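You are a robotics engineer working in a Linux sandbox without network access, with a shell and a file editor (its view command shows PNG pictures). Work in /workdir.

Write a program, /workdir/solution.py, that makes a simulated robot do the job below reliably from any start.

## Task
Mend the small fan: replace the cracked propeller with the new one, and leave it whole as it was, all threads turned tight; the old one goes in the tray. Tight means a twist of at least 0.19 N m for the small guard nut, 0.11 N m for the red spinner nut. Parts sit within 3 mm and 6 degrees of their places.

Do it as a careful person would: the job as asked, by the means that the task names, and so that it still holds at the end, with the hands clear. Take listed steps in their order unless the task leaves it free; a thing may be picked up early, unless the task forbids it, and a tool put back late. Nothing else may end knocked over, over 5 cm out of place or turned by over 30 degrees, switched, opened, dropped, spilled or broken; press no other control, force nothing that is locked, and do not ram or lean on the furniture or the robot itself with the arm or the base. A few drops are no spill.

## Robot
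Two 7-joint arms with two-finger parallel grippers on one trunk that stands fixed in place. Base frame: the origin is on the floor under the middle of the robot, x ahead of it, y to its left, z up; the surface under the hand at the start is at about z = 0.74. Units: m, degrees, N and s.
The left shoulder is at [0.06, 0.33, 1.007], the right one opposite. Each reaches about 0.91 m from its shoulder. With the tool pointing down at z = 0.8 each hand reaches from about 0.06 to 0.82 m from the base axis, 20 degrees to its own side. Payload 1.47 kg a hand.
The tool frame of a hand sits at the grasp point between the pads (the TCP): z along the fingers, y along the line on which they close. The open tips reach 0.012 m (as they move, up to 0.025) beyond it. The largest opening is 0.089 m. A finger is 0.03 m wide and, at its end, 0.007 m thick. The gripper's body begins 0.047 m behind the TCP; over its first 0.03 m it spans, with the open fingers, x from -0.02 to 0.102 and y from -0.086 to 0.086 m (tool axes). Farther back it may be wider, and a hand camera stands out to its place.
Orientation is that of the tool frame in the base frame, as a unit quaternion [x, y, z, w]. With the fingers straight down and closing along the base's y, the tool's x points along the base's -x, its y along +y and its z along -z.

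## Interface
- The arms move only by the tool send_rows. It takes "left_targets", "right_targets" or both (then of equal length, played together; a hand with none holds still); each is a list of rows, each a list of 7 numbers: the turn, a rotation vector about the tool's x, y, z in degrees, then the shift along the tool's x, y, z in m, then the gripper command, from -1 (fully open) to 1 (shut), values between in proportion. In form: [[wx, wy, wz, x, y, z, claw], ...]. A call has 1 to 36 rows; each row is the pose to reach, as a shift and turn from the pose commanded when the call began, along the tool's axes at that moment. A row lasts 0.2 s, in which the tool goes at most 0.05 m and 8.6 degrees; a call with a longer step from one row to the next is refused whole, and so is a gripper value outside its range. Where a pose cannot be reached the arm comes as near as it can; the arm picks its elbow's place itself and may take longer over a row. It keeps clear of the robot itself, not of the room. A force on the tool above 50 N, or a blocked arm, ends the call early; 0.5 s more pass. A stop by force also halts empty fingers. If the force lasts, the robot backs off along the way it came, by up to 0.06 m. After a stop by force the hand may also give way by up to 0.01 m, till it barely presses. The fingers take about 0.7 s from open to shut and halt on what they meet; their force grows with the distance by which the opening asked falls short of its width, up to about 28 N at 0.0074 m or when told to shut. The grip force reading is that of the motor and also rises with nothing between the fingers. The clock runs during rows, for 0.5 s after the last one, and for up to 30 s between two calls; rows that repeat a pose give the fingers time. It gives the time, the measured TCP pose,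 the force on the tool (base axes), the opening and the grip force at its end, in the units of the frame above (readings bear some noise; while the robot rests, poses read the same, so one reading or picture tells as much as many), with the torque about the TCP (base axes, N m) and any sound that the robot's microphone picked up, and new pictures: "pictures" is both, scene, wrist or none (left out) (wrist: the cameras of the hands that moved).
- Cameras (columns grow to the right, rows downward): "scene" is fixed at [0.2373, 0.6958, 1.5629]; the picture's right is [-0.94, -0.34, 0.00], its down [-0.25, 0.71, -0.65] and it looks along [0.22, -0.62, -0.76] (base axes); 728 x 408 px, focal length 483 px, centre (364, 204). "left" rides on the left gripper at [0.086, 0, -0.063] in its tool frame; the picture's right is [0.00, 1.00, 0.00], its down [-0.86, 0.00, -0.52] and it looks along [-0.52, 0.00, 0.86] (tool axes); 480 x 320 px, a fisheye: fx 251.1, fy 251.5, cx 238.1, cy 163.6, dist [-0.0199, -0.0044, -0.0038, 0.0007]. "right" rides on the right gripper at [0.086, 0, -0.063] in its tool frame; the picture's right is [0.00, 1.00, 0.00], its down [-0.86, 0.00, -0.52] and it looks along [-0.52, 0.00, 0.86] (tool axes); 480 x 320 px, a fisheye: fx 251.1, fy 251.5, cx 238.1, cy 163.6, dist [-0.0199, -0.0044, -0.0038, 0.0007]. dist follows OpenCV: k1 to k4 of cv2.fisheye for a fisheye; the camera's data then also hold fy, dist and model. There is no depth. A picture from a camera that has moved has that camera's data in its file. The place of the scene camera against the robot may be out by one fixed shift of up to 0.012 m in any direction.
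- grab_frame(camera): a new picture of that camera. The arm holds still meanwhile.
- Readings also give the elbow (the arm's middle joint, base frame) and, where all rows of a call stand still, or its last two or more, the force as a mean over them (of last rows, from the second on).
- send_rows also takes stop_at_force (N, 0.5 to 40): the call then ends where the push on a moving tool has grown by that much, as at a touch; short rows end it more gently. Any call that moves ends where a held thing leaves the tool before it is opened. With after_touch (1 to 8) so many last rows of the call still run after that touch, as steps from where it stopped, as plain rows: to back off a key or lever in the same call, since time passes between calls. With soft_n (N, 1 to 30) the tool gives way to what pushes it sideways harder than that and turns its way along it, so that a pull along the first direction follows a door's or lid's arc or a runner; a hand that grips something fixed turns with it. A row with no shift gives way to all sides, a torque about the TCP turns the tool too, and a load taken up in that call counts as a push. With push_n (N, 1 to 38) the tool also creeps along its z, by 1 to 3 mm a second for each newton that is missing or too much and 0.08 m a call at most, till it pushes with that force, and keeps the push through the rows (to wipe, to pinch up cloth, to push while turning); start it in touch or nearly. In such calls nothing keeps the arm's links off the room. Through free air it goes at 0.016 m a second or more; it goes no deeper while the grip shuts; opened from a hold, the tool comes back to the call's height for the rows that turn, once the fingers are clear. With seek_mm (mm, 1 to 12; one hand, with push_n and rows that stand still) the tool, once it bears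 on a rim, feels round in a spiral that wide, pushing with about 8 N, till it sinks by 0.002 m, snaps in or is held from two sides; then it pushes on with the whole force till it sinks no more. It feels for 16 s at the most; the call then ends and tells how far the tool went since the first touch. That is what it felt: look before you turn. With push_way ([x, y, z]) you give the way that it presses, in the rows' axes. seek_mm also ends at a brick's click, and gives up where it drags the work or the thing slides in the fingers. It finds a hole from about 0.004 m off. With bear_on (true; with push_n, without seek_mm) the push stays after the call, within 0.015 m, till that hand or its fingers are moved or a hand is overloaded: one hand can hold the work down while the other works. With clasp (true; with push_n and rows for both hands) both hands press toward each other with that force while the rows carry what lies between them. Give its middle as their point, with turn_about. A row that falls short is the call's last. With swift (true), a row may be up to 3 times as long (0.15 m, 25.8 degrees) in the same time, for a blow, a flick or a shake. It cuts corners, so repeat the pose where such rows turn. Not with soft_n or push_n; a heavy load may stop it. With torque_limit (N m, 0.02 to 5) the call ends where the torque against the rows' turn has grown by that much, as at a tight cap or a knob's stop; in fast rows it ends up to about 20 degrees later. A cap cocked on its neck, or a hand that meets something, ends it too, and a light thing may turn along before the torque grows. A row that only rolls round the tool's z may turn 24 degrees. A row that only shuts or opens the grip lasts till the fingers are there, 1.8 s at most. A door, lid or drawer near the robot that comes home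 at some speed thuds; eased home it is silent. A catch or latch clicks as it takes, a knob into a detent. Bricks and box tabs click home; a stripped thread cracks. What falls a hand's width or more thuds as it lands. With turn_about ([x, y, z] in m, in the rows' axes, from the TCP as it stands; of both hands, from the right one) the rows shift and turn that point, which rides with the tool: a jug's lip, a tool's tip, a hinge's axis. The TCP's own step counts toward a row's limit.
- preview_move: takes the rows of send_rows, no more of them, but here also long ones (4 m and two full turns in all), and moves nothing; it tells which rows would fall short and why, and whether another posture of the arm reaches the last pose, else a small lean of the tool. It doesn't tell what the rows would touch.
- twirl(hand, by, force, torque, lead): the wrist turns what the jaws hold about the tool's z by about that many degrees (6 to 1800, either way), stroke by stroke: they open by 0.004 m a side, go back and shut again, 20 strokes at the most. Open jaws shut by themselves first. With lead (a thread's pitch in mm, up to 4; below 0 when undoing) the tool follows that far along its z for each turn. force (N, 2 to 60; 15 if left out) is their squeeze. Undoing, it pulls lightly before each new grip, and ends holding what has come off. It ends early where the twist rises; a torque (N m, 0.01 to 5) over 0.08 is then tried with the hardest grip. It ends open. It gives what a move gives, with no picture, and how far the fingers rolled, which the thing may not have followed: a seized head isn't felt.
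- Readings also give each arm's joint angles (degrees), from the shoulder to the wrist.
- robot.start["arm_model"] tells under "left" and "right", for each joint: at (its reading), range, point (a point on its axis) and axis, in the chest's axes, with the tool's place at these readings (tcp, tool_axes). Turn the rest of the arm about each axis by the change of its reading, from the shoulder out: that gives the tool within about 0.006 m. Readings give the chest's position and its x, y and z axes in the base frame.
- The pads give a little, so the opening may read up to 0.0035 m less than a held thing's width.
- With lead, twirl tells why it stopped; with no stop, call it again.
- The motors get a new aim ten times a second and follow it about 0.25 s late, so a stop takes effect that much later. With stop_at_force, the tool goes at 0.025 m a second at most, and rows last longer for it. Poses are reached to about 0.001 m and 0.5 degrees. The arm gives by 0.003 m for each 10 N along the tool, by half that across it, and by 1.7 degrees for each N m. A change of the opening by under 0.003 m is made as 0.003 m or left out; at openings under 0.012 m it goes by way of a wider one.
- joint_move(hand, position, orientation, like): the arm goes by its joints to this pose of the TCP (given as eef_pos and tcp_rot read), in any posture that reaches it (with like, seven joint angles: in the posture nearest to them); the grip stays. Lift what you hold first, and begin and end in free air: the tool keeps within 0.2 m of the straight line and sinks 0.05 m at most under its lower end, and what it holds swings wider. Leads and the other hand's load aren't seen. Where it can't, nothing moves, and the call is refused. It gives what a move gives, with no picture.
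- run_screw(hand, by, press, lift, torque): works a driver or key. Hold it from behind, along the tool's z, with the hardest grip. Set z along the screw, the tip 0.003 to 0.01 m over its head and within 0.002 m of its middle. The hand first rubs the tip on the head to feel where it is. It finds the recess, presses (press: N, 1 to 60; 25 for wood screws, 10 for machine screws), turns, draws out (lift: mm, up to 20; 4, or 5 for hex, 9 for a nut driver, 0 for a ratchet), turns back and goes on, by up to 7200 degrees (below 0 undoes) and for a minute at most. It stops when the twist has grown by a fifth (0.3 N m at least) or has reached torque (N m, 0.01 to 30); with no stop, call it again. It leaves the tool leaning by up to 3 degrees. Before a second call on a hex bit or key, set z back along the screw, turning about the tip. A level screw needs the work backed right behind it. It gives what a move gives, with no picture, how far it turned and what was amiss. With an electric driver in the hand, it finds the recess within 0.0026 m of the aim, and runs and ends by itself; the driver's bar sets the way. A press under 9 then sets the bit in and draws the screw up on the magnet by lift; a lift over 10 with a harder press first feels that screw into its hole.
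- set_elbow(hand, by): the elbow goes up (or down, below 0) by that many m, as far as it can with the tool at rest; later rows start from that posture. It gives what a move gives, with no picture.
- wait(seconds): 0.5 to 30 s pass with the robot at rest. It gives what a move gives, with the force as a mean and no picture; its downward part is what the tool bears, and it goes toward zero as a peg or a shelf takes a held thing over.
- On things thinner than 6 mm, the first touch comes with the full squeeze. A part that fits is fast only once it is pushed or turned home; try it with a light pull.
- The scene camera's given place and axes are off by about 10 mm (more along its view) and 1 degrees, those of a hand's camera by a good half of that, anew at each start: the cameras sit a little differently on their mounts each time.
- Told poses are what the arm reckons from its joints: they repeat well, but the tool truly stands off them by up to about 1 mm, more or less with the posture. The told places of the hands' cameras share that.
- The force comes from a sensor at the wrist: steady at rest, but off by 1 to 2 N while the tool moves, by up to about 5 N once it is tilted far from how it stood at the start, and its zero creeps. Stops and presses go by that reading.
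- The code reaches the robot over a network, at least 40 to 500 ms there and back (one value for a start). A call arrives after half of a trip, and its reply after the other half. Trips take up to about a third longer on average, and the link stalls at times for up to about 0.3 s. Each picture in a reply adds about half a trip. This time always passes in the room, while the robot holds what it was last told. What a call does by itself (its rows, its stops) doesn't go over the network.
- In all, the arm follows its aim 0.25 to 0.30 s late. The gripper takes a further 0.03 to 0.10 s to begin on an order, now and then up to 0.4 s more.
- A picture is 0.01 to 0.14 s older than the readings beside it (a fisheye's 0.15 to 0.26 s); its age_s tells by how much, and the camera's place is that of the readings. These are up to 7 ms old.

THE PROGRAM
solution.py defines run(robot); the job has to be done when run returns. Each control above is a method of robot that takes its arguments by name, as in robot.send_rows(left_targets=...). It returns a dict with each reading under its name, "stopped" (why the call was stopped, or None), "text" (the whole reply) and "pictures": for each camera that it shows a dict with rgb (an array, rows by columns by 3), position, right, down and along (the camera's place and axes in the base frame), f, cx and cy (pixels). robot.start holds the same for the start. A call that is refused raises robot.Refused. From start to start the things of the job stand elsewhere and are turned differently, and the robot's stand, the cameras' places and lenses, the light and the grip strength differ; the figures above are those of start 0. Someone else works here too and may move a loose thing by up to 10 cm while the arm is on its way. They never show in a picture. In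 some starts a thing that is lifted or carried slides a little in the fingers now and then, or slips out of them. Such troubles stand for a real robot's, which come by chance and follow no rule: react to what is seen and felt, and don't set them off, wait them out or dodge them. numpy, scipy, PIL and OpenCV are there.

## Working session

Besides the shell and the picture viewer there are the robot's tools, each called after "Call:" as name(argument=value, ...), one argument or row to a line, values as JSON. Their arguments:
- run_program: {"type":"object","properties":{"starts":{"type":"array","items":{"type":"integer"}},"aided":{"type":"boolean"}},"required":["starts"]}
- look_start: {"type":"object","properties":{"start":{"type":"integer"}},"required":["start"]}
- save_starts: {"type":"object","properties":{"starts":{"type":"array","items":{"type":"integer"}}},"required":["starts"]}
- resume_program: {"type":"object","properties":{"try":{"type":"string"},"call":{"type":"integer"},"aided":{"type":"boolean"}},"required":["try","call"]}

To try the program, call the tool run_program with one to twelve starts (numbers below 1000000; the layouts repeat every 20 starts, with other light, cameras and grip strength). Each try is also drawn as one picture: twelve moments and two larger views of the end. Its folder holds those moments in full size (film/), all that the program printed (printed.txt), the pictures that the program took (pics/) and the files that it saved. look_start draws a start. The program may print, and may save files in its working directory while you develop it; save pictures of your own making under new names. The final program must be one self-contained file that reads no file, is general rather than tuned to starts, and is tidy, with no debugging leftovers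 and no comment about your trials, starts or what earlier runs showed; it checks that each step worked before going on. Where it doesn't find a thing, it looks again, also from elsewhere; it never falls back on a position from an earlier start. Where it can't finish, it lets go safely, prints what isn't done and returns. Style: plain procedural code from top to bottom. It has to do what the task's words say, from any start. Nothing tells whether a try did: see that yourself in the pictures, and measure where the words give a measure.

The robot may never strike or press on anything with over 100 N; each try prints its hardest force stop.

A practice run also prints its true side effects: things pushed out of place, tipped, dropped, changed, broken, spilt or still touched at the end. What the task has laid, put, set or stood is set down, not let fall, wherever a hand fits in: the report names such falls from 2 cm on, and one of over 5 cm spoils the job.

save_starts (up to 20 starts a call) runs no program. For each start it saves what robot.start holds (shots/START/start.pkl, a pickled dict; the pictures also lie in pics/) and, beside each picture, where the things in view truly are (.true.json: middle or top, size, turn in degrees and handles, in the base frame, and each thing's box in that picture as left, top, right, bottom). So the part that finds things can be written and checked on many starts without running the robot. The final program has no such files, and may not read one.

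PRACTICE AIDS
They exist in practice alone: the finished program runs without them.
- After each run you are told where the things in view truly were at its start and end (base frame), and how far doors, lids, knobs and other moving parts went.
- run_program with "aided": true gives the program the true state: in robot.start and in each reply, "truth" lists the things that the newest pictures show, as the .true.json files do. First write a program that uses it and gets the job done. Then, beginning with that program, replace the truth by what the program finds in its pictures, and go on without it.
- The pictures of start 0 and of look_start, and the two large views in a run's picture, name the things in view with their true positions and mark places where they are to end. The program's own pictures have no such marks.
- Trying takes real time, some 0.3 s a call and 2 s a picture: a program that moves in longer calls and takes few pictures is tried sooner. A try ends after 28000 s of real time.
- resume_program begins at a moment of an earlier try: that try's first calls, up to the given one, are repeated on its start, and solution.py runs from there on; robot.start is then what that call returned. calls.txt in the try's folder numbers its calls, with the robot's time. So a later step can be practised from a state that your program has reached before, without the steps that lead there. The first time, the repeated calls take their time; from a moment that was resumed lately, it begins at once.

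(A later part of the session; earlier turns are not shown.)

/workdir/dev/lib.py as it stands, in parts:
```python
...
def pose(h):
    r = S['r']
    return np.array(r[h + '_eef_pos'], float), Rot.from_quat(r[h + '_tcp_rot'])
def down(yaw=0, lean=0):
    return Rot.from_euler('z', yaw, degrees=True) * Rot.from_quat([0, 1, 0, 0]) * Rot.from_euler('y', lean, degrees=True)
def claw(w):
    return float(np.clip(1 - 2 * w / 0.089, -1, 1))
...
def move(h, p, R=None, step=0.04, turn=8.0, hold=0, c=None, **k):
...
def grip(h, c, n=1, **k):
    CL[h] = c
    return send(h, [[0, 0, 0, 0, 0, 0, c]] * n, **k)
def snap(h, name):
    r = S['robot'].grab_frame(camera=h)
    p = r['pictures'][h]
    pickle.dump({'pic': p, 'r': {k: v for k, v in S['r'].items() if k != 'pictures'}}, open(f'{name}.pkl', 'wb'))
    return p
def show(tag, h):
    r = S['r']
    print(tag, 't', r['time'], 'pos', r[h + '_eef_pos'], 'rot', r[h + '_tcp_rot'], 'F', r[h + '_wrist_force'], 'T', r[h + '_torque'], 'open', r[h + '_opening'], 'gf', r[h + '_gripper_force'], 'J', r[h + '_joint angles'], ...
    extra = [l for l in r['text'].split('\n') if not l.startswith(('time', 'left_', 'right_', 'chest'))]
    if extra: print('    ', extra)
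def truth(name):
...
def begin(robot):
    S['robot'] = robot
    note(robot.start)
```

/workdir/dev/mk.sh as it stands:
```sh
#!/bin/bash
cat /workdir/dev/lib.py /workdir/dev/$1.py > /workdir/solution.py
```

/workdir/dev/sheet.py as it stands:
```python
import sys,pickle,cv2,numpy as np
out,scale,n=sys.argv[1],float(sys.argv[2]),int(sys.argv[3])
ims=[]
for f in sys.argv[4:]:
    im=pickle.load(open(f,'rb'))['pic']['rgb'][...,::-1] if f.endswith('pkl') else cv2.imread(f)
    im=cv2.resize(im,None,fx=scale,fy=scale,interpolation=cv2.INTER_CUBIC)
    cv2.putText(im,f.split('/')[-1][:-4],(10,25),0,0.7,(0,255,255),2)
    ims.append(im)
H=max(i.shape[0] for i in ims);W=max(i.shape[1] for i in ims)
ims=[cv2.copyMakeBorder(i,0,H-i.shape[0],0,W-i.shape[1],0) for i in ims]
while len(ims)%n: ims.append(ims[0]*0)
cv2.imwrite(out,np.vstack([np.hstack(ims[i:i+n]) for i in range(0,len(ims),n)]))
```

View /workdir/v/a.png

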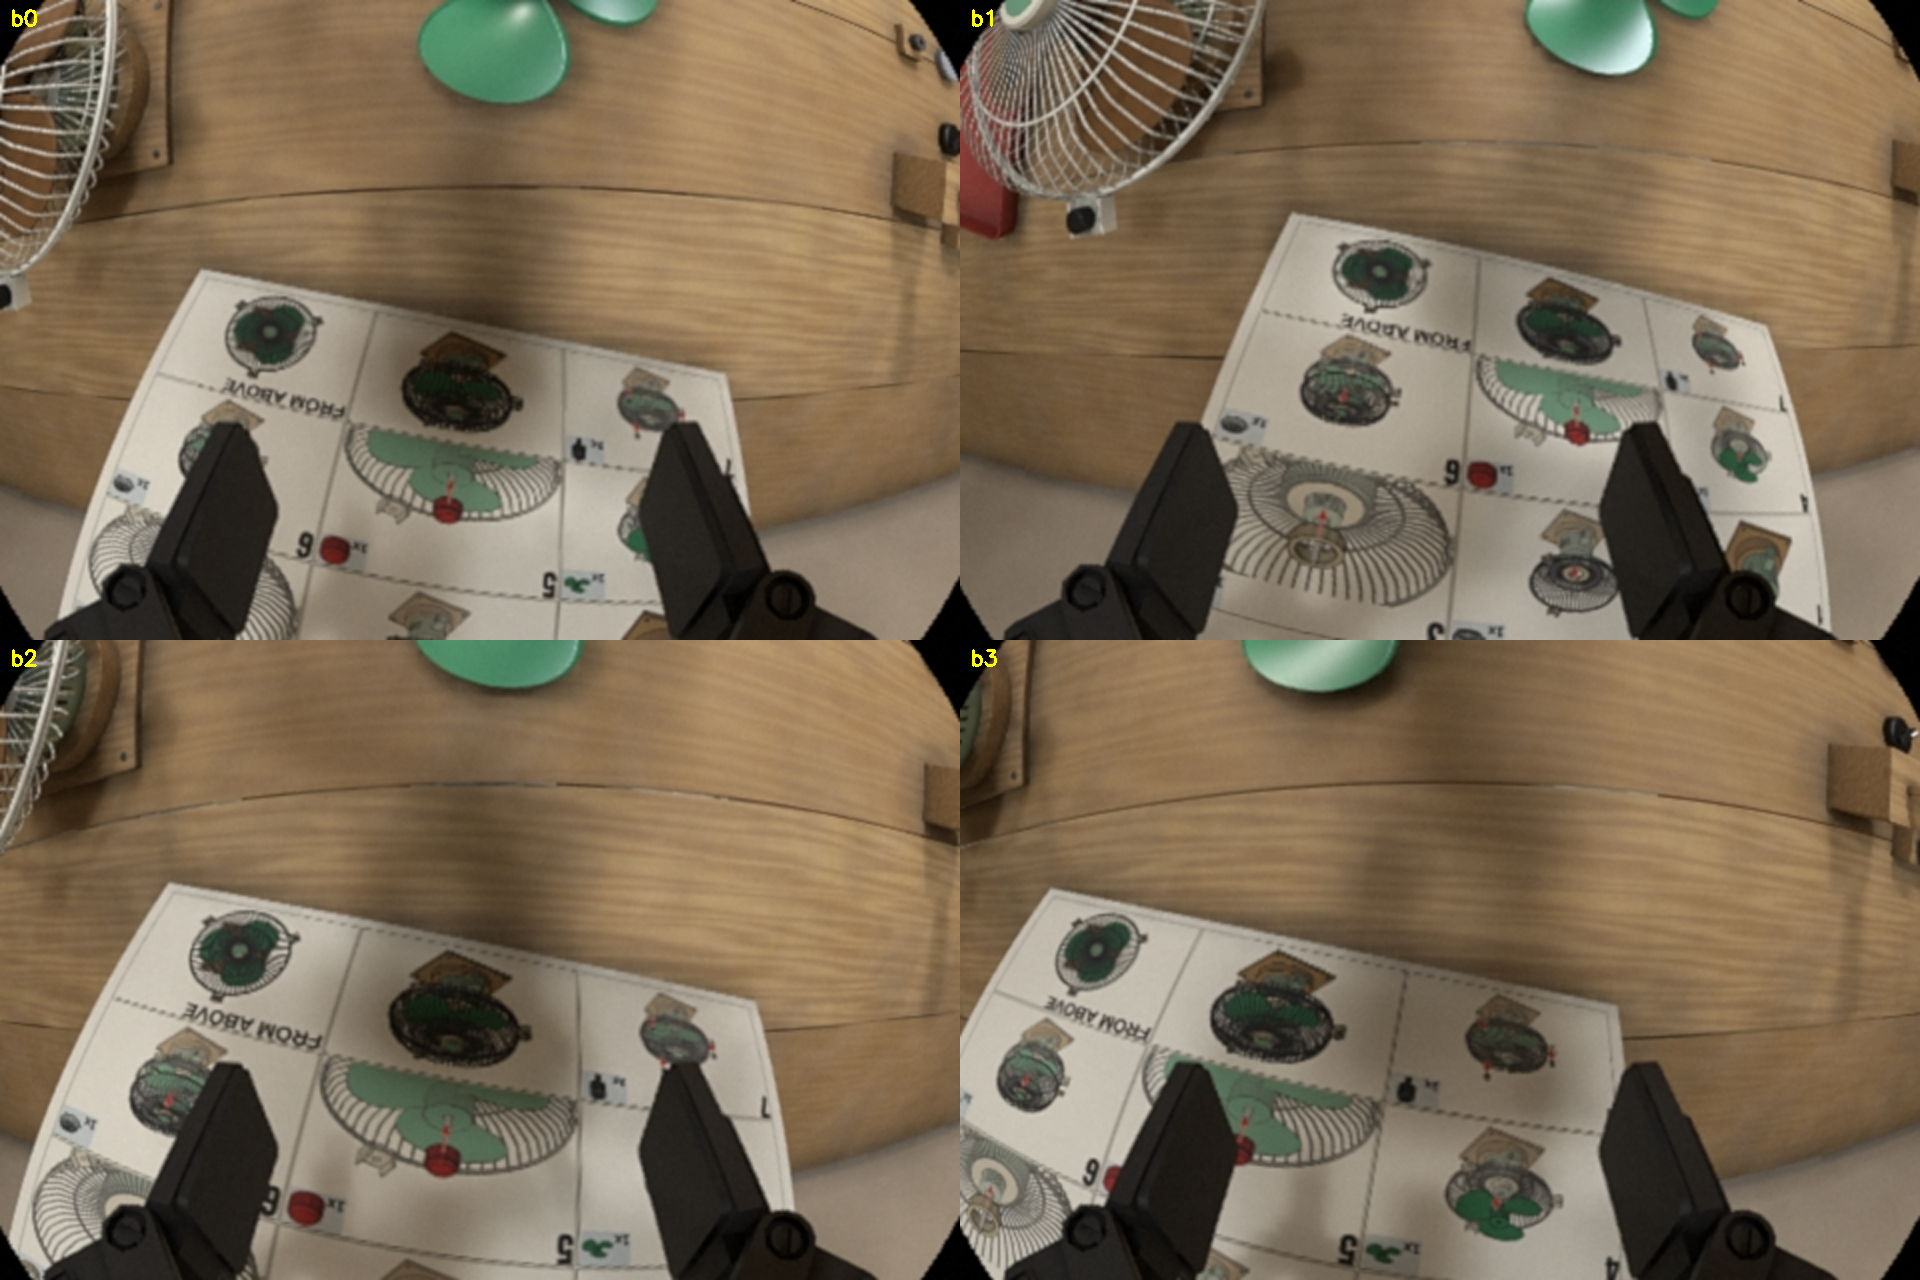

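View /workdir/v/b.png

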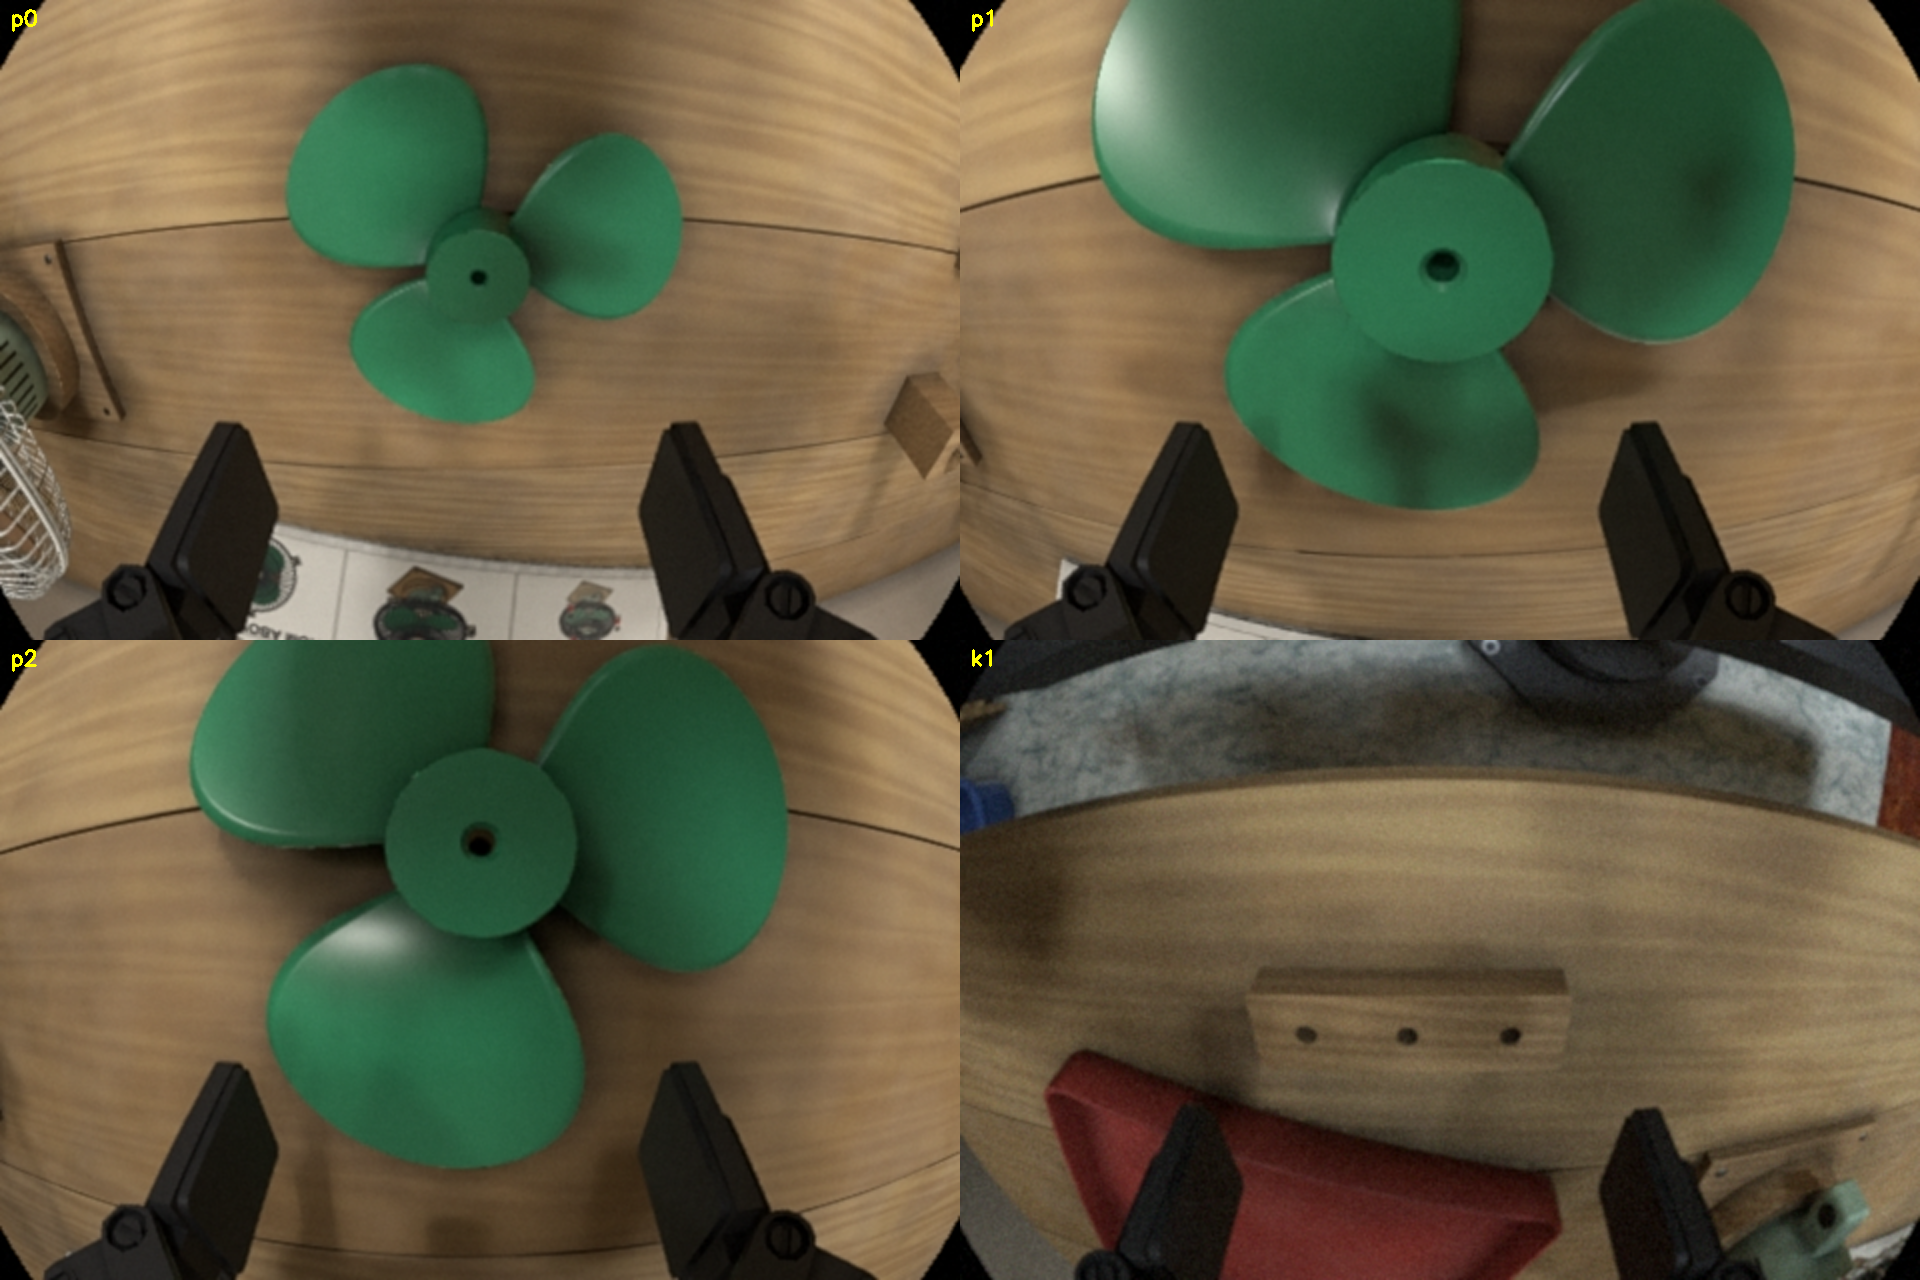

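View /workdir/v/c.png

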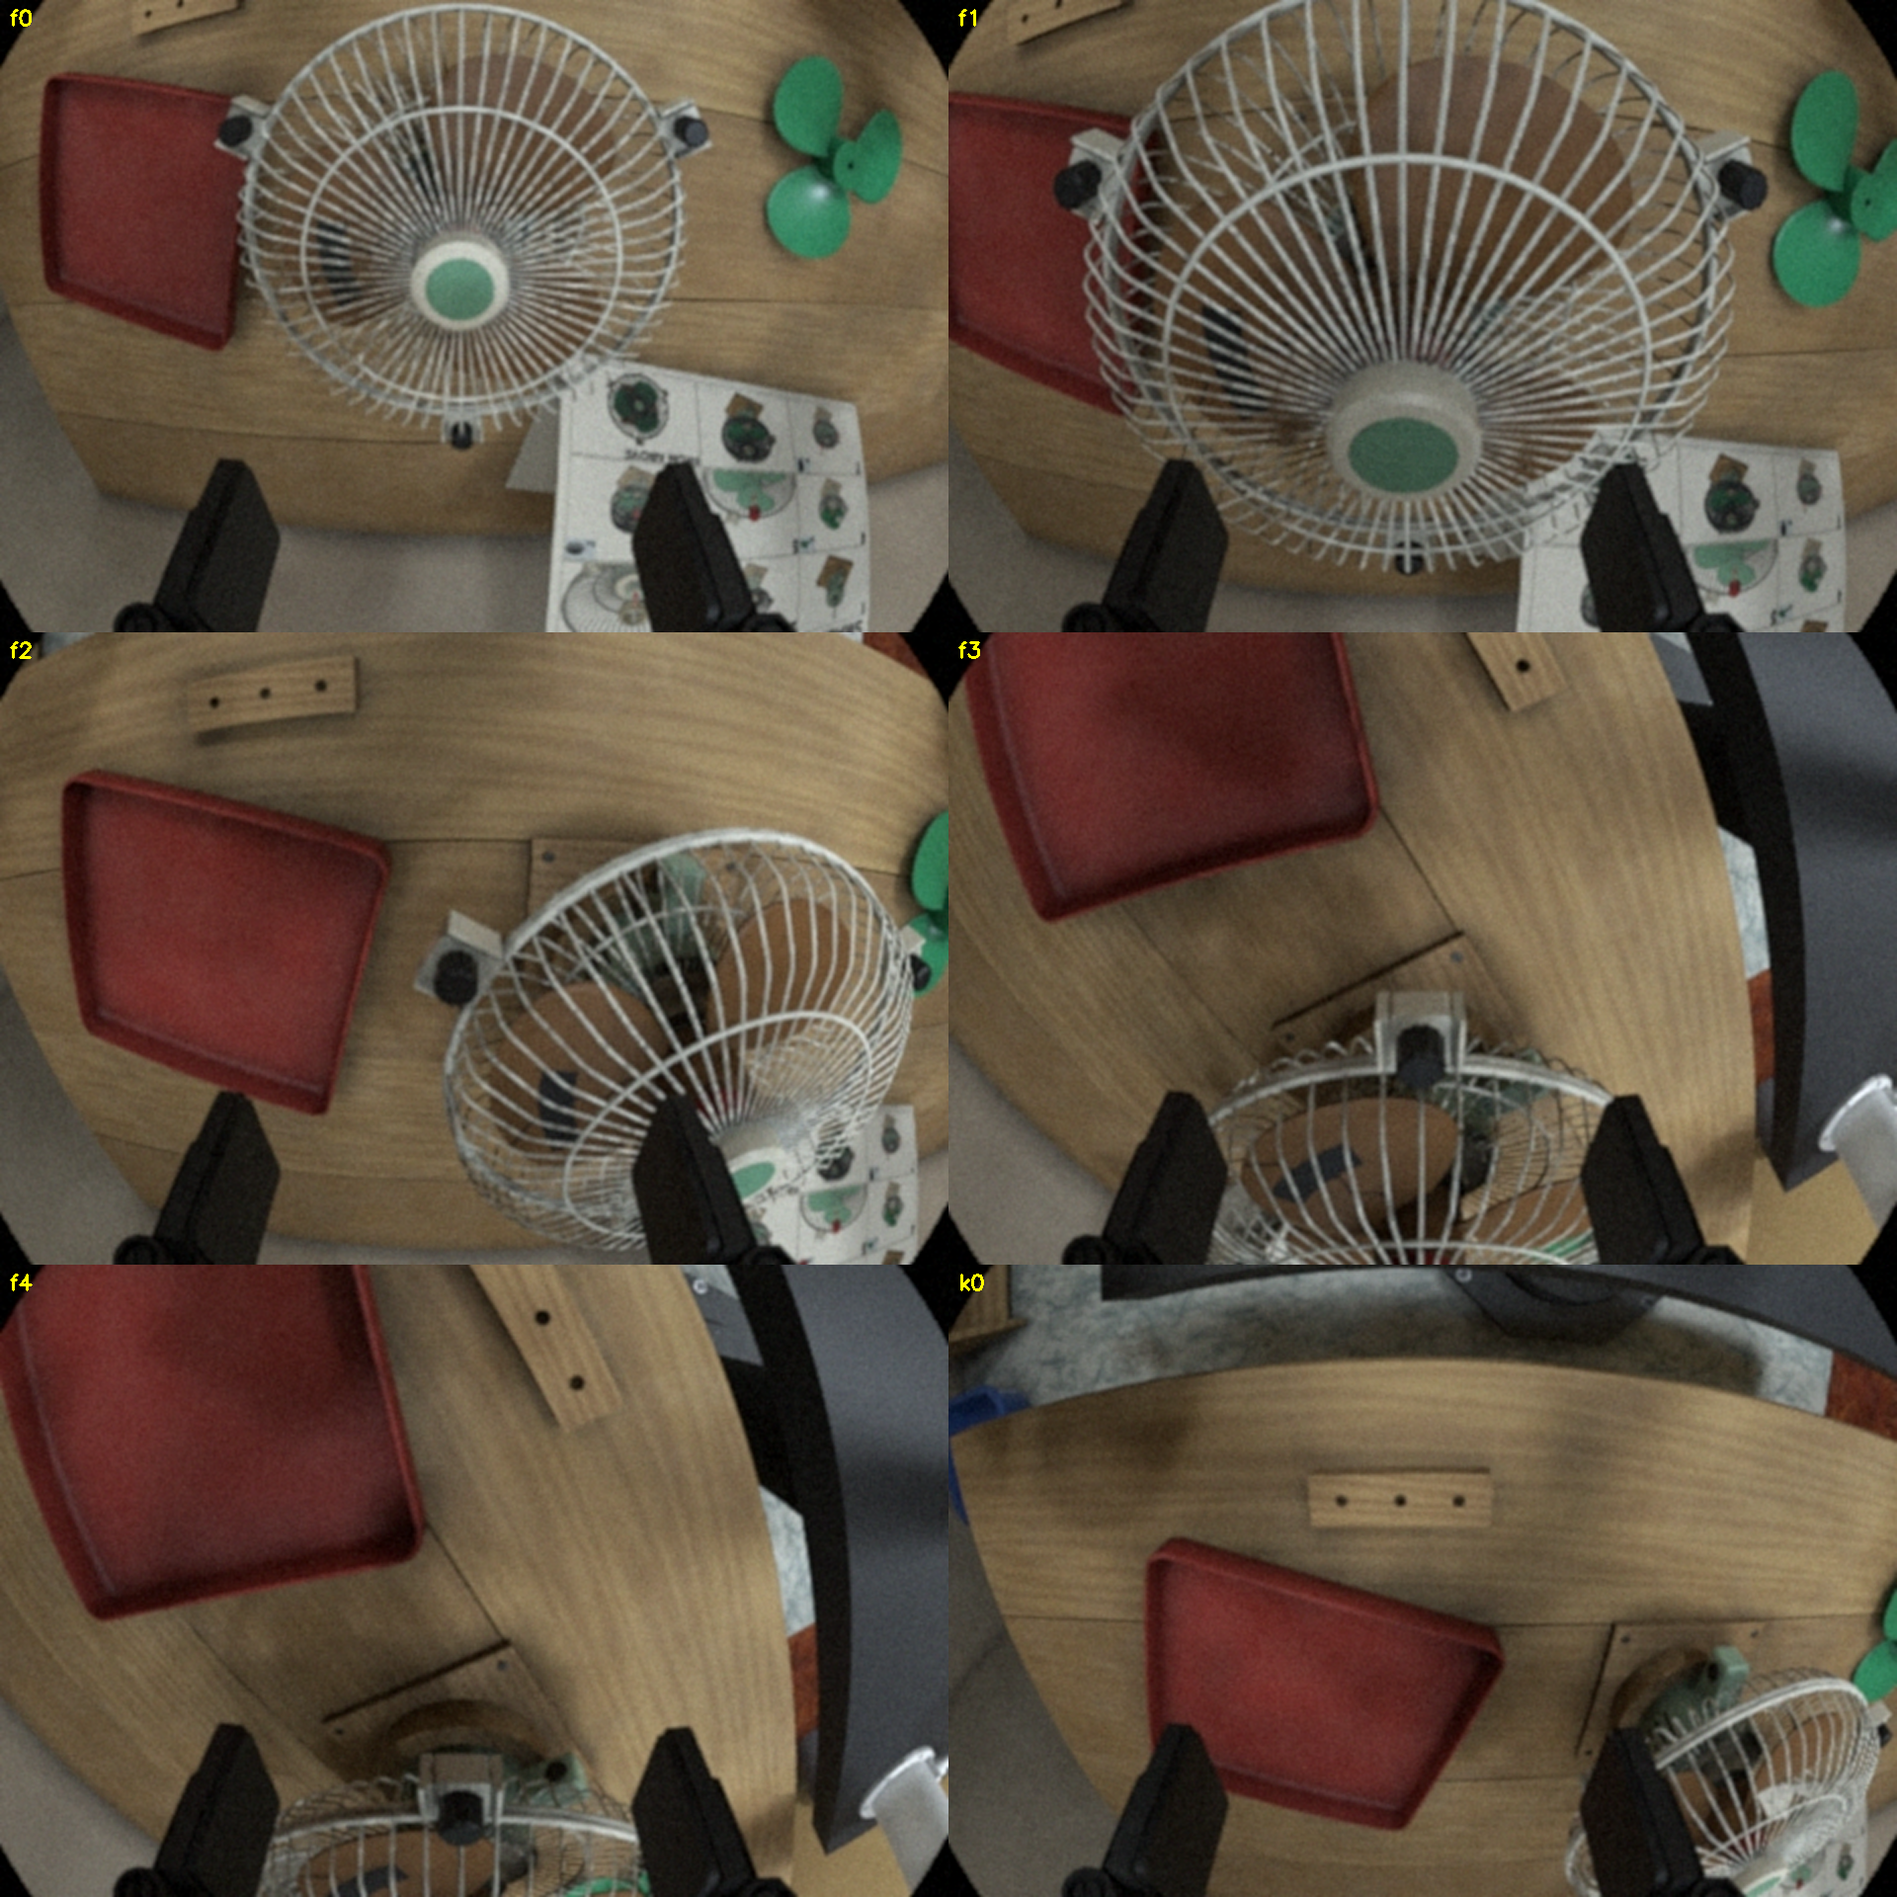

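```bash
cd /workdir; cat > dev/cam.py <<'EOF'
import numpy as np, cv2, pickle
from scipy.spatial.transform import Rotation as Rot
from scipy.optimize import least_squares
def load(f):
    d = pickle.load(open(f, 'rb')); return d['pic']
def axes(p, cal=None):
    A = np.array([p['right'], p['down'], p['along']], float).T
    u, _, vt = np.linalg.svd(A); A = u @ vt
    o = np.array(p['position'], float)
    if cal is not None:
        o = o + A @ cal[:3]; A = A @ Rot.from_rotvec(cal[3:6]).as_matrix()
    return o, A
def project(p, X, cal=None):
    o, A = axes(p, cal)
    q = (np.asarray(X, float) - o) @ A
    if 'dist' not in p:
        return np.stack([p['cx'] + p['f'] * q[..., 0] / q[..., 2], p['cy'] + p['f'] * q[..., 1] / q[..., 2]], -1)
    r = np.hypot(q[..., 0], q[..., 1]) + 1e-12
    t = np.arctan2(r, q[..., 2]); k = p['dist']; t2 = t * t
    s = t * (1 + t2 * (k[0] + t2 * (k[1] + t2 * (k[2] + t2 * k[3])))) / r
    return np.stack([p['cx'] + p['f'] * q[..., 0] * s, p['cy'] + p['fy'] * q[..., 1] * s], -1)
def rays(p, uv, cal=None):
    o, A = axes(p, cal); uv = np.asarray(uv, float)
    x = (uv[..., 0] - p['cx']) / p['f']; y = (uv[..., 1] - p['cy']) / p.get('fy', p['f'])
    if 'dist' not in p:
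        d = np.stack([x, y, np.ones_like(x)], -1); d /= np.linalg.norm(d, axis=-1, keepdims=True)
    else:
        td = np.hypot(x, y) + 1e-12; t = td.copy(); k = p['dist']
        for _ in range(8):
            t2 = t * t; t = td / (1 + t2 * (k[0] + t2 * (k[1] + t2 * (k[2] + t2 * k[3]))))
        d = np.stack([x / td * np.sin(t), y / td * np.sin(t), np.cos(t)], -1)
    return o, d @ A.T
def onplane(p, uv, z, cal=None):
    o, d = rays(p, uv, cal)
    return o + d * ((z - o[2]) / d[..., 2:3])
def ortho(p, c, z, half, res, cal=None):
    hx, hy = (half, half) if np.isscalar(half) else half
    xs = c[0] + np.arange(hx, -hx, -res); ys = c[1] + np.arange(hy, -hy, -res)
    X = np.stack([*np.meshgrid(xs, ys, indexing='ij'), np.full((len(xs), len(ys)), z)], -1)
    uv = project(p, X, cal).astype(np.float32)
    return cv2.remap(p['rgb'], uv[..., 0], uv[..., 1], cv2.INTER_CUBIC)
EOF
cat > dev/m1.py <<'EOF'
import sys; sys.path.insert(0,'dev')
from cam import *
P={n:load(f'runs/002_start0/{n}.pkl') for n in 'f0 f1 f2 f3 f4 k0 k1'.split()}
def refine(p,uv,r):
    g=p['rgb'].astype(float).mean(2); uv=np.array(uv,float)
    for _ in range(3):
        y,x=np.mgrid[0:320,0:480]; m=np.hypot(x-uv[0],y-uv[1])<r
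        w=np.clip(np.percentile(g[m],70)*0.85-g,0,None)*m
        uv=np.array([(w*x).sum(),(w*y).sum()])/w.sum()
    return uv
obs=[('f2','h0',(217,710-640),5),('f2','h1',(268,701-640),5),('f2','h2',(324,693-640),5),('f3','h2',(1541-960,674-640),7),('f4','h1',(549,1333-1280),7),('f4','h2',(583,1400-1280),7),
('k0','h0',(1357-960,1519-1280),6),('k0','h1',(1417-960,1519-1280),6),('k0','h2',(1476-960,1519-1280),6),('k1','h0',(1305-960,1034-640),9),('k1','h1',(1407-960,1035-640),9),('k1','h2',(1511-960,1035-640),9),
('f0','g',(466,292),0),('f1','g',(1420-960,460),0),('f2','s0',(555,867-640),4),('f3','s0',(1474-960,969-640),4),('f4','s0',(508,1686-1280),4),('k0','s0',(1645-960,1658-1280),3)]
O=[(n,k,refine(P[n],np.array(uv)/2-0.25,r) if r else np.array(uv)/2-0.25) for n,k,uv,r in obs]
names=['h0','h1','h2','g','s0']
x0=np.r_[np.zeros(6),[.27,-.31,.76,.27,-.28,.76,.27,-.25,.76,.455,-.07,.93,.4,-.13,.75]]
def res(x):
    return np.r_[np.concatenate([project(P[n],x[6+3*names.index(k):][:3],x[:6])-uv for n,k,uv in O]),x[:3]/0.02,x[3:6]/0.03]
s=least_squares(res,x0)
print(s.x[:3]*1000,np.degrees(s.x[3:6])); print(s.x[6:].reshape(-1,3).round(4)); print(s.fun.round(1))
cal=s.x[:6]
cv2.imwrite('v/a.png',np.hstack([ortho(P['f0'],(.455,-.07),.874,.15,.0005,cal),ortho(P['f2'],(.392,-.18),.877,.03,.0001,cal),ortho(P['f3'],(.392,-.18),.877,.03,.0001,cal)])[...,::-1])
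EOF
python3 dev/m1.py
```

```text
[ 3.43601405 -4.74206701 -2.49676704] [ 0.00991058  0.37869174 -0.06812537]
[[ 0.2948 -0.3166  0.7606]
 [ 0.2949 -0.2844  0.7607]
 [ 0.2949 -0.2524  0.7605]
 [ 0.4546 -0.0695  0.9337]
 [ 0.3961 -0.1293  0.7543]]
[-0.2 -0.   0.  -0.  -0.   0.   0.2 -0.2 -0.   0.1 -0.2  0.1  0.2  0.2
  0.1 -0.1  0.2 -0.  -0.1 -0.1 -0.1  0.  -0.1 -0.  -0.3 -0.   0.2  0.
  0.2  0.1 -0.2 -0.4  0.2  0.4 -0.2 -0.1  0.2 -0.2 -0.1  0.   0.2 -0. ]
```

View /workdir/v/a.png

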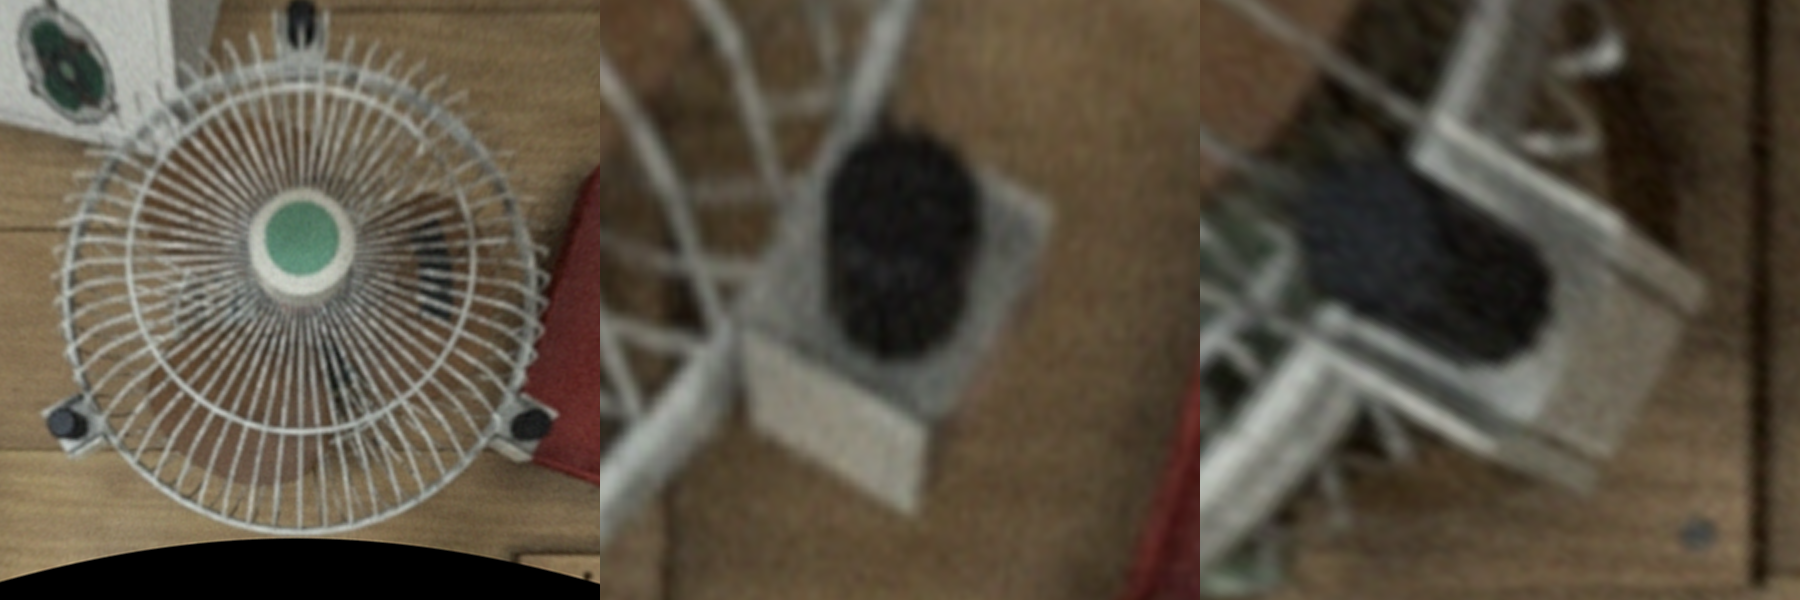

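```bash
cd /workdir; python3 - <<'EOF'
s=open('dev/lib.py').read()
s=s.replace("""    extra = [l for l in r['text'].split('\\n') if not l.startswith(('time', 'left_', 'right_', 'chest'))]""","""    extra = [l for l in r['text'].split('\\n') if not l.startswith(('time', 'left_', 'right_', 'chest', 'left joints', 'right joints'))]""")
s=s.replace("""'pos', r[h + '_eef_pos'], 'rot', r[h + '_tcp_rot'], 'F',""","""'pos', r[h + '_eef_pos'], 'ypr', (pose(h)[1] * Rot.from_quat([0, 1, 0, 0])).as_euler('ZYX', degrees=True).round(1).tolist(), 'F',""")
s=s.replace("""'J', r[h + '_joint angles'], 'stop', r['stopped'])""","""'J7', r[h + '_joint angles'][6], r['stopped'] or '')""")
open('dev/lib.py','w').write(s)
EOF
cat > dev/e2.py <<'EOF'
def run(robot):
    begin(robot)
    C = np.array([0.455, -0.07, 0])
    L, R = 'left', 'right'
    move(L, [0.35, 0.35, 1.1], down(0))
    move(R, [0.28, -0.19, 1.0], down(-90), c=claw(0.015))
    move(R, [0.28, -0.19, 0.78], down(-90), hold=2); show('pre', R)
    move(R, [0.28, -0.19, 0.755], down(-90), step=0.002, stop_at_force=3); show('touch', R)
    move(R, [0.28, -0.19, 1.0], down(-90), c=claw(0.035))
    for i, a in enumerate([240, 120, 0]):
        u = np.array([np.cos(np.radians(a)), np.sin(np.radians(a)), 0])
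        P = C + (0.127 + 0.006) * u
        yaw = {240: -120, 120: -60, 0: 0}[a]
        side = 1 if a != 120 else -1
        move(R, P + [0, 0, 0.97], down(yaw), c=claw(0.035))
        move(R, P + [0, 0, 0.925], down(yaw), hold=2); show('above', R); snap(R, f'a{i}')
        move(R, P + [0, 0, 0.9035], down(yaw), step=0.004, stop_at_force=4); show('down', R)
        grip(R, 1); show('grip', R); snap(R, f'g{i}')
        p0 = pose(R)[0]
        for dz in ([0.002, 0.004, 0.006, 0.009, 0.012, 0.016] if i == 0 else [0.003, 0.016]):
            move(R, p0 + [0, 0, dz], down(yaw), step=0.003, hold=2); show('pull', R)
        move(R, p0 + [0, 0, 0.07], down(yaw), hold=2); snap(R, f'u{i}')
        if i == 0:
            move(R, [0.30, -0.19, 0.97], down(-90))
            move(R, [0.30, -0.05, 1.0], down(-90))
            move(L, [0.30, 0.12, 1.0], down(-90 + 180, 0)); show('L', L)
            move(L, [0.30, 0.12, 1.0], down(0, 0), hold=2); show('L', L); snap(L, 'side')
            move(L, [0.35, 0.35, 1.1], down(0))
        H = np.array([0.295, -0.285 + 0.032 * (i - 1), 0]) + [0.006 * side, 0, 0]
        move(R, H + [0, 0, 0.97], down(0))
        move(R, H + [0, 0, 0.81], down(0), hold=2); show('over hole', R); snap(R, f'h{i}')
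        move(R, H + [0, 0, 0.78], down(0), step=0.003, stop_at_force=4); show('in hole', R); snap(R, f'i{i}')
        grip(R, claw(0.035)); show('open', R)
        move(R, H + [0, 0, 0.83], down(0), hold=2); snap(R, f'j{i}')
        move(R, H + [0, 0, 0.98], down(0))
    move(R, [0.35, -0.3, 1.05], down(0))
    move(L, C + [0, 0, 1.02], down(90), c=claw(0.06), hold=2); show('L', L); snap(L, 'gu0')
EOF
dev/mk.sh e2
```

```text
(no output)
```

Call:
run_program(
  starts=[0],
  aided=true,
)

```text
start 0: the program ran to its end; ended at 114 s after 75 calls; force stops 0; side effects: none; picture: runs/003_start0/film.png
truly, at the start (base frame, m): new propeller middle [0.4, 0.251, 0.757], turned -138.0 degrees; small front guard middle [0.465, -0.07, 0.9], turned -90.0 degrees; small rear guard middle [0.465, -0.07, 0.855], turned -90.0 degrees; small guard nut middle [0.455, -0.07, 0.842], turned -90.0 degrees; red spinner nut middle [0.455, -0.07, 0.9], turned -90.0 degrees; black guard pin middle [0.582, -0.07, 0.876], turned -90.0 degrees; black guard pin middle [0.391, 0.04, 0.876], turned -90.0 degrees; black guard pin middle [0.392, -0.18, 0.876], turned -90.0 degrees; cracked propeller middle [0.455, -0.08, 0.874], turned -90.0 degrees; guard scrap top [0.458, -0.363, 0.744], turned -109.0 degrees
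truly, at the end (base frame, m): new propeller middle [0.4, 0.251, 0.757], turned -138.0 degrees; small front guard middle [0.465, -0.07, 0.9], turned -90.0 degrees; small rear guard middle [0.465, -0.07, 0.855], turned -90.0 degrees; small guard nut middle [0.455, -0.07, 0.842], turned -90.0 degrees; red spinner nut middle [0.455, -0.07, 0.9], turned -90.0 degrees; black guard pin middle [0.294, -0.253, 0.757], turned -104.0 degrees; black guard pin middle [0.296, -0.286, 0.757], turned -33.0 degrees; cracked propeller middle [0.455, -0.08, 0.874], turned -90.0 degrees; guard scrap top [0.458, -0.363, 0.744], turned -109.0 degrees; tray middle [0.458, -0.363, 0.755], turned -109.0 degrees; leaflet middle [0.747, 0.203, 0.873], turned -103.0 degrees
3, 0.02] open 0.0147 gf 27.6 J7 -73.0 
pull t 68.7 pos [0.3891, 0.046, 0.9231] ypr [-59.7, -0.1, 0.1] F [0.1, 0.0, -0.4] T [0.0, 0.02, 0.0] open 0.0147 gf 28.1 J7 -73.0 
     ['heard: pop']
over hole t 75.2 pos [0.2886, -0.2848, 0.8102] ypr [-0.2, 0.1, 0.3] F [0.0, 0.1, 0.0] T [-0.02, 0.0, 0.0] open 0.0147 gf 28.0 J7 -138.4 
in hole t 78.4 pos [0.2897, -0.2854, 0.7849] ypr [-0.2, -0.0, -0.2] F [0.2, -0.2, 0.4] T [-0.02, 0.02, 0.0] open 0.0147 gf 27.3 J7 -137.2 stopped in row 11 (right hand): the force on the tool changed by as much as was asked; the commanded pose now lies on the row's line, as far along as the tool got
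     ["stopped in row 11 (right hand): the force on the tool changed by as much as was asked; the commanded pose now lies on the row's line, as far along as the tool got"]
open t 79.9 pos [0.2897, -0.2854, 0.7849] ypr [-0.2, -0.0, -0.2] F [0.2, 0.1, -0.2] T [-0.02, 0.03, 0.01] open 0.0349 gf 0.0 J7 -137.2 
above t 87.5 pos [0.5876, -0.0703, 0.9252] ypr [-0.2, 0.0, 0.1] F [0.1, 0.0, -0.3] T [0.0, 0.01, 0.01] open 0.0349 gf 0.0 J7 -168.3 
down t 89.7 pos [0.5888, -0.0702, 0.9032] ypr [0.2, -0.0, 0.1] F [0.0, 0.0, -0.2] T [-0.01, 0.0, 0.0] open 0.0349 gf 0.1 J7 -170.2 
grip t 91.0 pos [0.5885, -0.0701, 0.9032] ypr [0.2, -0.1, -0.5] F [-0.5, 0.3, -0.1] T [-0.02, 0.02, 0.01] open 0.0151 gf 27.9 J7 -169.8 
pull t 92.7 pos [0.5886, -0.0703, 0.9033] ypr [0.3, 0.0, 0.0] F [1.1, 0.0, -7.9] T [-0.03, -0.1, 0.0] open 0.0151 gf 27.9 J7 -170.0 
pull t 95.2 pos [0.5884, -0.0697, 0.9222] ypr [-0.2, 0.0, 0.3] F [-0.1, 0.2, -0.3] T [-0.03, -0.03, 0.0] open 0.0147 gf 28.0 J7 -169.0 
     ['heard: pop']
over hole t 101.3 pos [0.3, -0.2528, 0.8108] ypr [0.0, 0.2, 0.3] F [0.0, 0.0, -0.3] T [0.0, 0.0, 0.0] open 0.0147 gf 28.1 J7 -133.5 
in hole t 104.4 pos [0.3005, -0.2526, 0.7848] ypr [0.0, 0.0, -0.2] F [0.0, -0.5, 1.9] T [-0.02, 0.0, 0.01] open 0.0147 gf 27.9 J7 -132.9 stopped in row 11 (right hand): the force on the tool changed by as much as was asked; the commanded pose now lies on the row's line, as far along as the tool got
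     ["stopped in row 11 (right hand): the force on the tool changed by as much as was asked; the commanded pose now lies on the row's line, as far along as the tool got"]
open t 106.0 pos [0.3008, -0.2525, 0.7851] ypr [-0.1, 0.1, -0.1] F [-0.4, 2.4, -0.2] T [0.0, 0.02, -0.02] open 0.0344 gf 0.0 J7 -133.0 
L t 114.0 pos [0.4548, -0.0704, 1.0192] ypr [89.8, -0.1, -0.2] F [0.2, -0.1, -0.1] T [0.02, 0.02, 0.0] open 0.0601 gf 0.2 J7 -43.0
```

```bash
cd /workdir; cd runs/003_start0; grep -v '^     \["stopped' printed.txt | cut -c1-190 | head -30; python3 ../../dev/sheet.py ../../v/a.png 1 4 a0.pkl g0.pkl u0.pkl side.pkl h0.pkl i0.pkl j0.pkl u1.pkl h1.pkl j1.pkl u2.pkl j2.pkl gu0.pkl a1.pkl a2.pkl g2.pkl
```

```text
pre t 7.5 pos [0.2799, -0.1897, 0.7811] ypr [-90.0, -0.1, -0.1] F [0.1, 0.0, -0.1] T [0.0, 0.01, 0.0] open 0.0155 gf 0.1 J7 -51.9 
touch t 10.2 pos [0.2801, -0.1894, 0.7656] ypr [-90.0, -0.1, -0.1] F [0.1, 0.1, 0.0] T [0.0, 0.01, 0.0] open 0.0155 gf 0.0 J7 -52.5 stopped in row 10 (right hand): the force on the tool chan
above t 15.2 pos [0.3879, -0.1847, 0.9257] ypr [-119.9, -0.3, -0.0] F [0.0, 0.1, 0.0] T [-0.01, 0.01, 0.0] open 0.0344 gf 0.0 J7 -33.2 
down t 17.4 pos [0.3884, -0.1852, 0.903] ypr [-119.9, 0.2, -0.1] F [-0.3, 0.0, 0.1] T [0.02, -0.02, 0.0] open 0.0344 gf 0.0 J7 -33.7 
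grip t 18.5 pos [0.3885, -0.1854, 0.9035] ypr [-119.9, 0.3, -0.2] F [0.0, 0.1, -0.2] T [-0.02, 0.04, 0.02] open 0.0147 gf 27.9 J7 -33.9 
pull t 20.0 pos [0.3884, -0.1851, 0.9035] ypr [-119.9, -0.0, 0.3] F [1.1, 1.8, -5.7] T [0.0, 0.0, 0.01] open 0.0147 gf 27.7 J7 -33.4 
pull t 21.5 pos [0.3884, -0.1854, 0.9037] ypr [-119.9, -0.1, 0.1] F [3.8, 4.9, -14.4] T [0.06, -0.04, 0.0] open 0.0147 gf 27.8 J7 -33.4 
pull t 23.0 pos [0.3896, -0.1854, 0.9153] ypr [-120.5, 0.2, -0.1] F [0.1, 0.1, -0.2] T [-0.02, 0.01, 0.0] open 0.0147 gf 27.9 J7 -33.3 
     ['heard: pop']
pull t 24.5 pos [0.3881, -0.1855, 0.9133] ypr [-119.8, -0.1, 0.2] F [0.7, 0.6, 1.9] T [0.04, 0.0, 0.0] open 0.0147 gf 27.9 J7 -33.4 
pull t 26.1 pos [0.3881, -0.1858, 0.914] ypr [-119.8, 0.1, -0.2] F [0.2, 0.0, -0.4] T [-0.01, 0.03, 0.0] open 0.0147 gf 28.1 J7 -33.9 
pull t 27.6 pos [0.3887, -0.1857, 0.9196] ypr [-119.8, -0.3, 0.1] F [0.0, 0.1, -0.3] T [-0.02, 0.0, 0.0] open 0.0147 gf 27.8 J7 -33.4 
L t 36.5 pos [0.3007, 0.1285, 1.0032] ypr [89.4, 5.9, -1.2] F [-8.6, 36.6, 8.5] T [-3.75, -0.69, -0.8] open 0.0888 gf 0.1 J7 -60.4 
L t 40.0 pos [0.3033, 0.1148, 0.9964] ypr [2.1, 2.4, 5.1] F [10.1, 6.2, -0.5] T [-0.42, 0.74, 0.71] open 0.0884 gf 0.0 J7 -134.6 
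over hole t 48.5 pos [0.3007, -0.3176, 0.8106] ypr [0.3, 0.2, 0.0] F [0.2, 0.1, -0.2] T [-0.02, 0.02, 0.0] open 0.0 gf 22.6 J7 -143.2 
in hole t 52.2 pos [0.3016, -0.3175, 0.7805] ypr [-0.1, -0.2, 0.2] F [0.0, -0.3, 0.1] T [0.01, 0.03, 0.0] open 0.0 gf 22.7 J7 -141.0 stopped in row 11 (right hand): the force on the tool cha
open t 53.8 pos [0.3012, -0.3173, 0.7806] ypr [-0.1, -0.2, 0.2] F [0.8, -0.4, 1.0] T [0.01, 0.02, -0.01] open 0.0349 gf 0.1 J7 -140.9 
above t 61.2 pos [0.3881, 0.0435, 0.9246] ypr [-59.8, 0.1, 0.1] F [0.0, -0.1, -0.3] T [0.0, 0.0, 0.0] open 0.0349 gf 0.1 J7 -73.1 
down t 63.4 pos [0.3888, 0.0454, 0.9037] ypr [-60.3, 0.0, 0.0] F [0.1, 0.0, 0.0] T [-0.01, 0.0, 0.0] open 0.0349 gf 0.0 J7 -72.9 
grip t 64.7 pos [0.3886, 0.0453, 0.9037] ypr [-60.3, 0.0, 0.0] F [-0.4, -0.2, 0.2] T [-0.01, 0.02, -0.01] open 0.0147 gf 27.2 J7 -72.9 
pull t 66.4 pos [0.3886, 0.0453, 0.9038] ypr [-60.3, 0.1, -0.1] F [1.1, 1.4, -7.9] T [0.07, -0.03, 0.02] open 0.0147 gf 27.6 J7 -73.0 
pull t 68.7 pos [0.3891, 0.046, 0.9231] ypr [-59.7, -0.1, 0.1] F [0.1, 0.0, -0.4] T [0.0, 0.02, 0.0] open 0.0147 gf 28.1 J7 -73.0 
     ['heard: pop']
over hole t 75.2 pos [0.2886, -0.2848, 0.8102] ypr [-0.2, 0.1, 0.3] F [0.0, 0.1, 0.0] T [-0.02, 0.0, 0.0] open 0.0147 gf 28.0 J7 -138.4 
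in hole t 78.4 pos [0.2897, -0.2854, 0.7849] ypr [-0.2, -0.0, -0.2] F [0.2, -0.2, 0.4] T [-0.02, 0.02, 0.0] open 0.0147 gf 27.3 J7 -137.2 stopped in row 11 (right hand): the force on the too
open t 79.9 pos [0.2897, -0.2854, 0.7849] ypr [-0.2, -0.0, -0.2] F [0.2, 0.1, -0.2] T [-0.02, 0.03, 0.01] open 0.0349 gf 0.0 J7 -137.2 
above t 87.5 pos [0.5876, -0.0703, 0.9252] ypr [-0.2, 0.0, 0.1] F [0.1, 0.0, -0.3] T [0.0, 0.01, 0.01] open 0.0349 gf 0.0 J7 -168.3 
down t 89.7 pos [0.5888, -0.0702, 0.9032] ypr [0.2, -0.0, 0.1] F [0.0, 0.0, -0.2] T [-0.01, 0.0, 0.0] open 0.0349 gf 0.1 J7 -170.2 
grip t 91.0 pos [0.5885, -0.0701, 0.9032] ypr [0.2, -0.1, -0.5] F [-0.5, 0.3, -0.1] T [-0.02, 0.02, 0.01] open 0.0151 gf 27.9 J7 -169.8 
pull t 92.7 pos [0.5886, -0.0703, 0.9033] ypr [0.3, 0.0, 0.0] F [1.1, 0.0, -7.9] T [-0.03, -0.1, 0.0] open 0.0151 gf 27.9 J7 -170.0 
```

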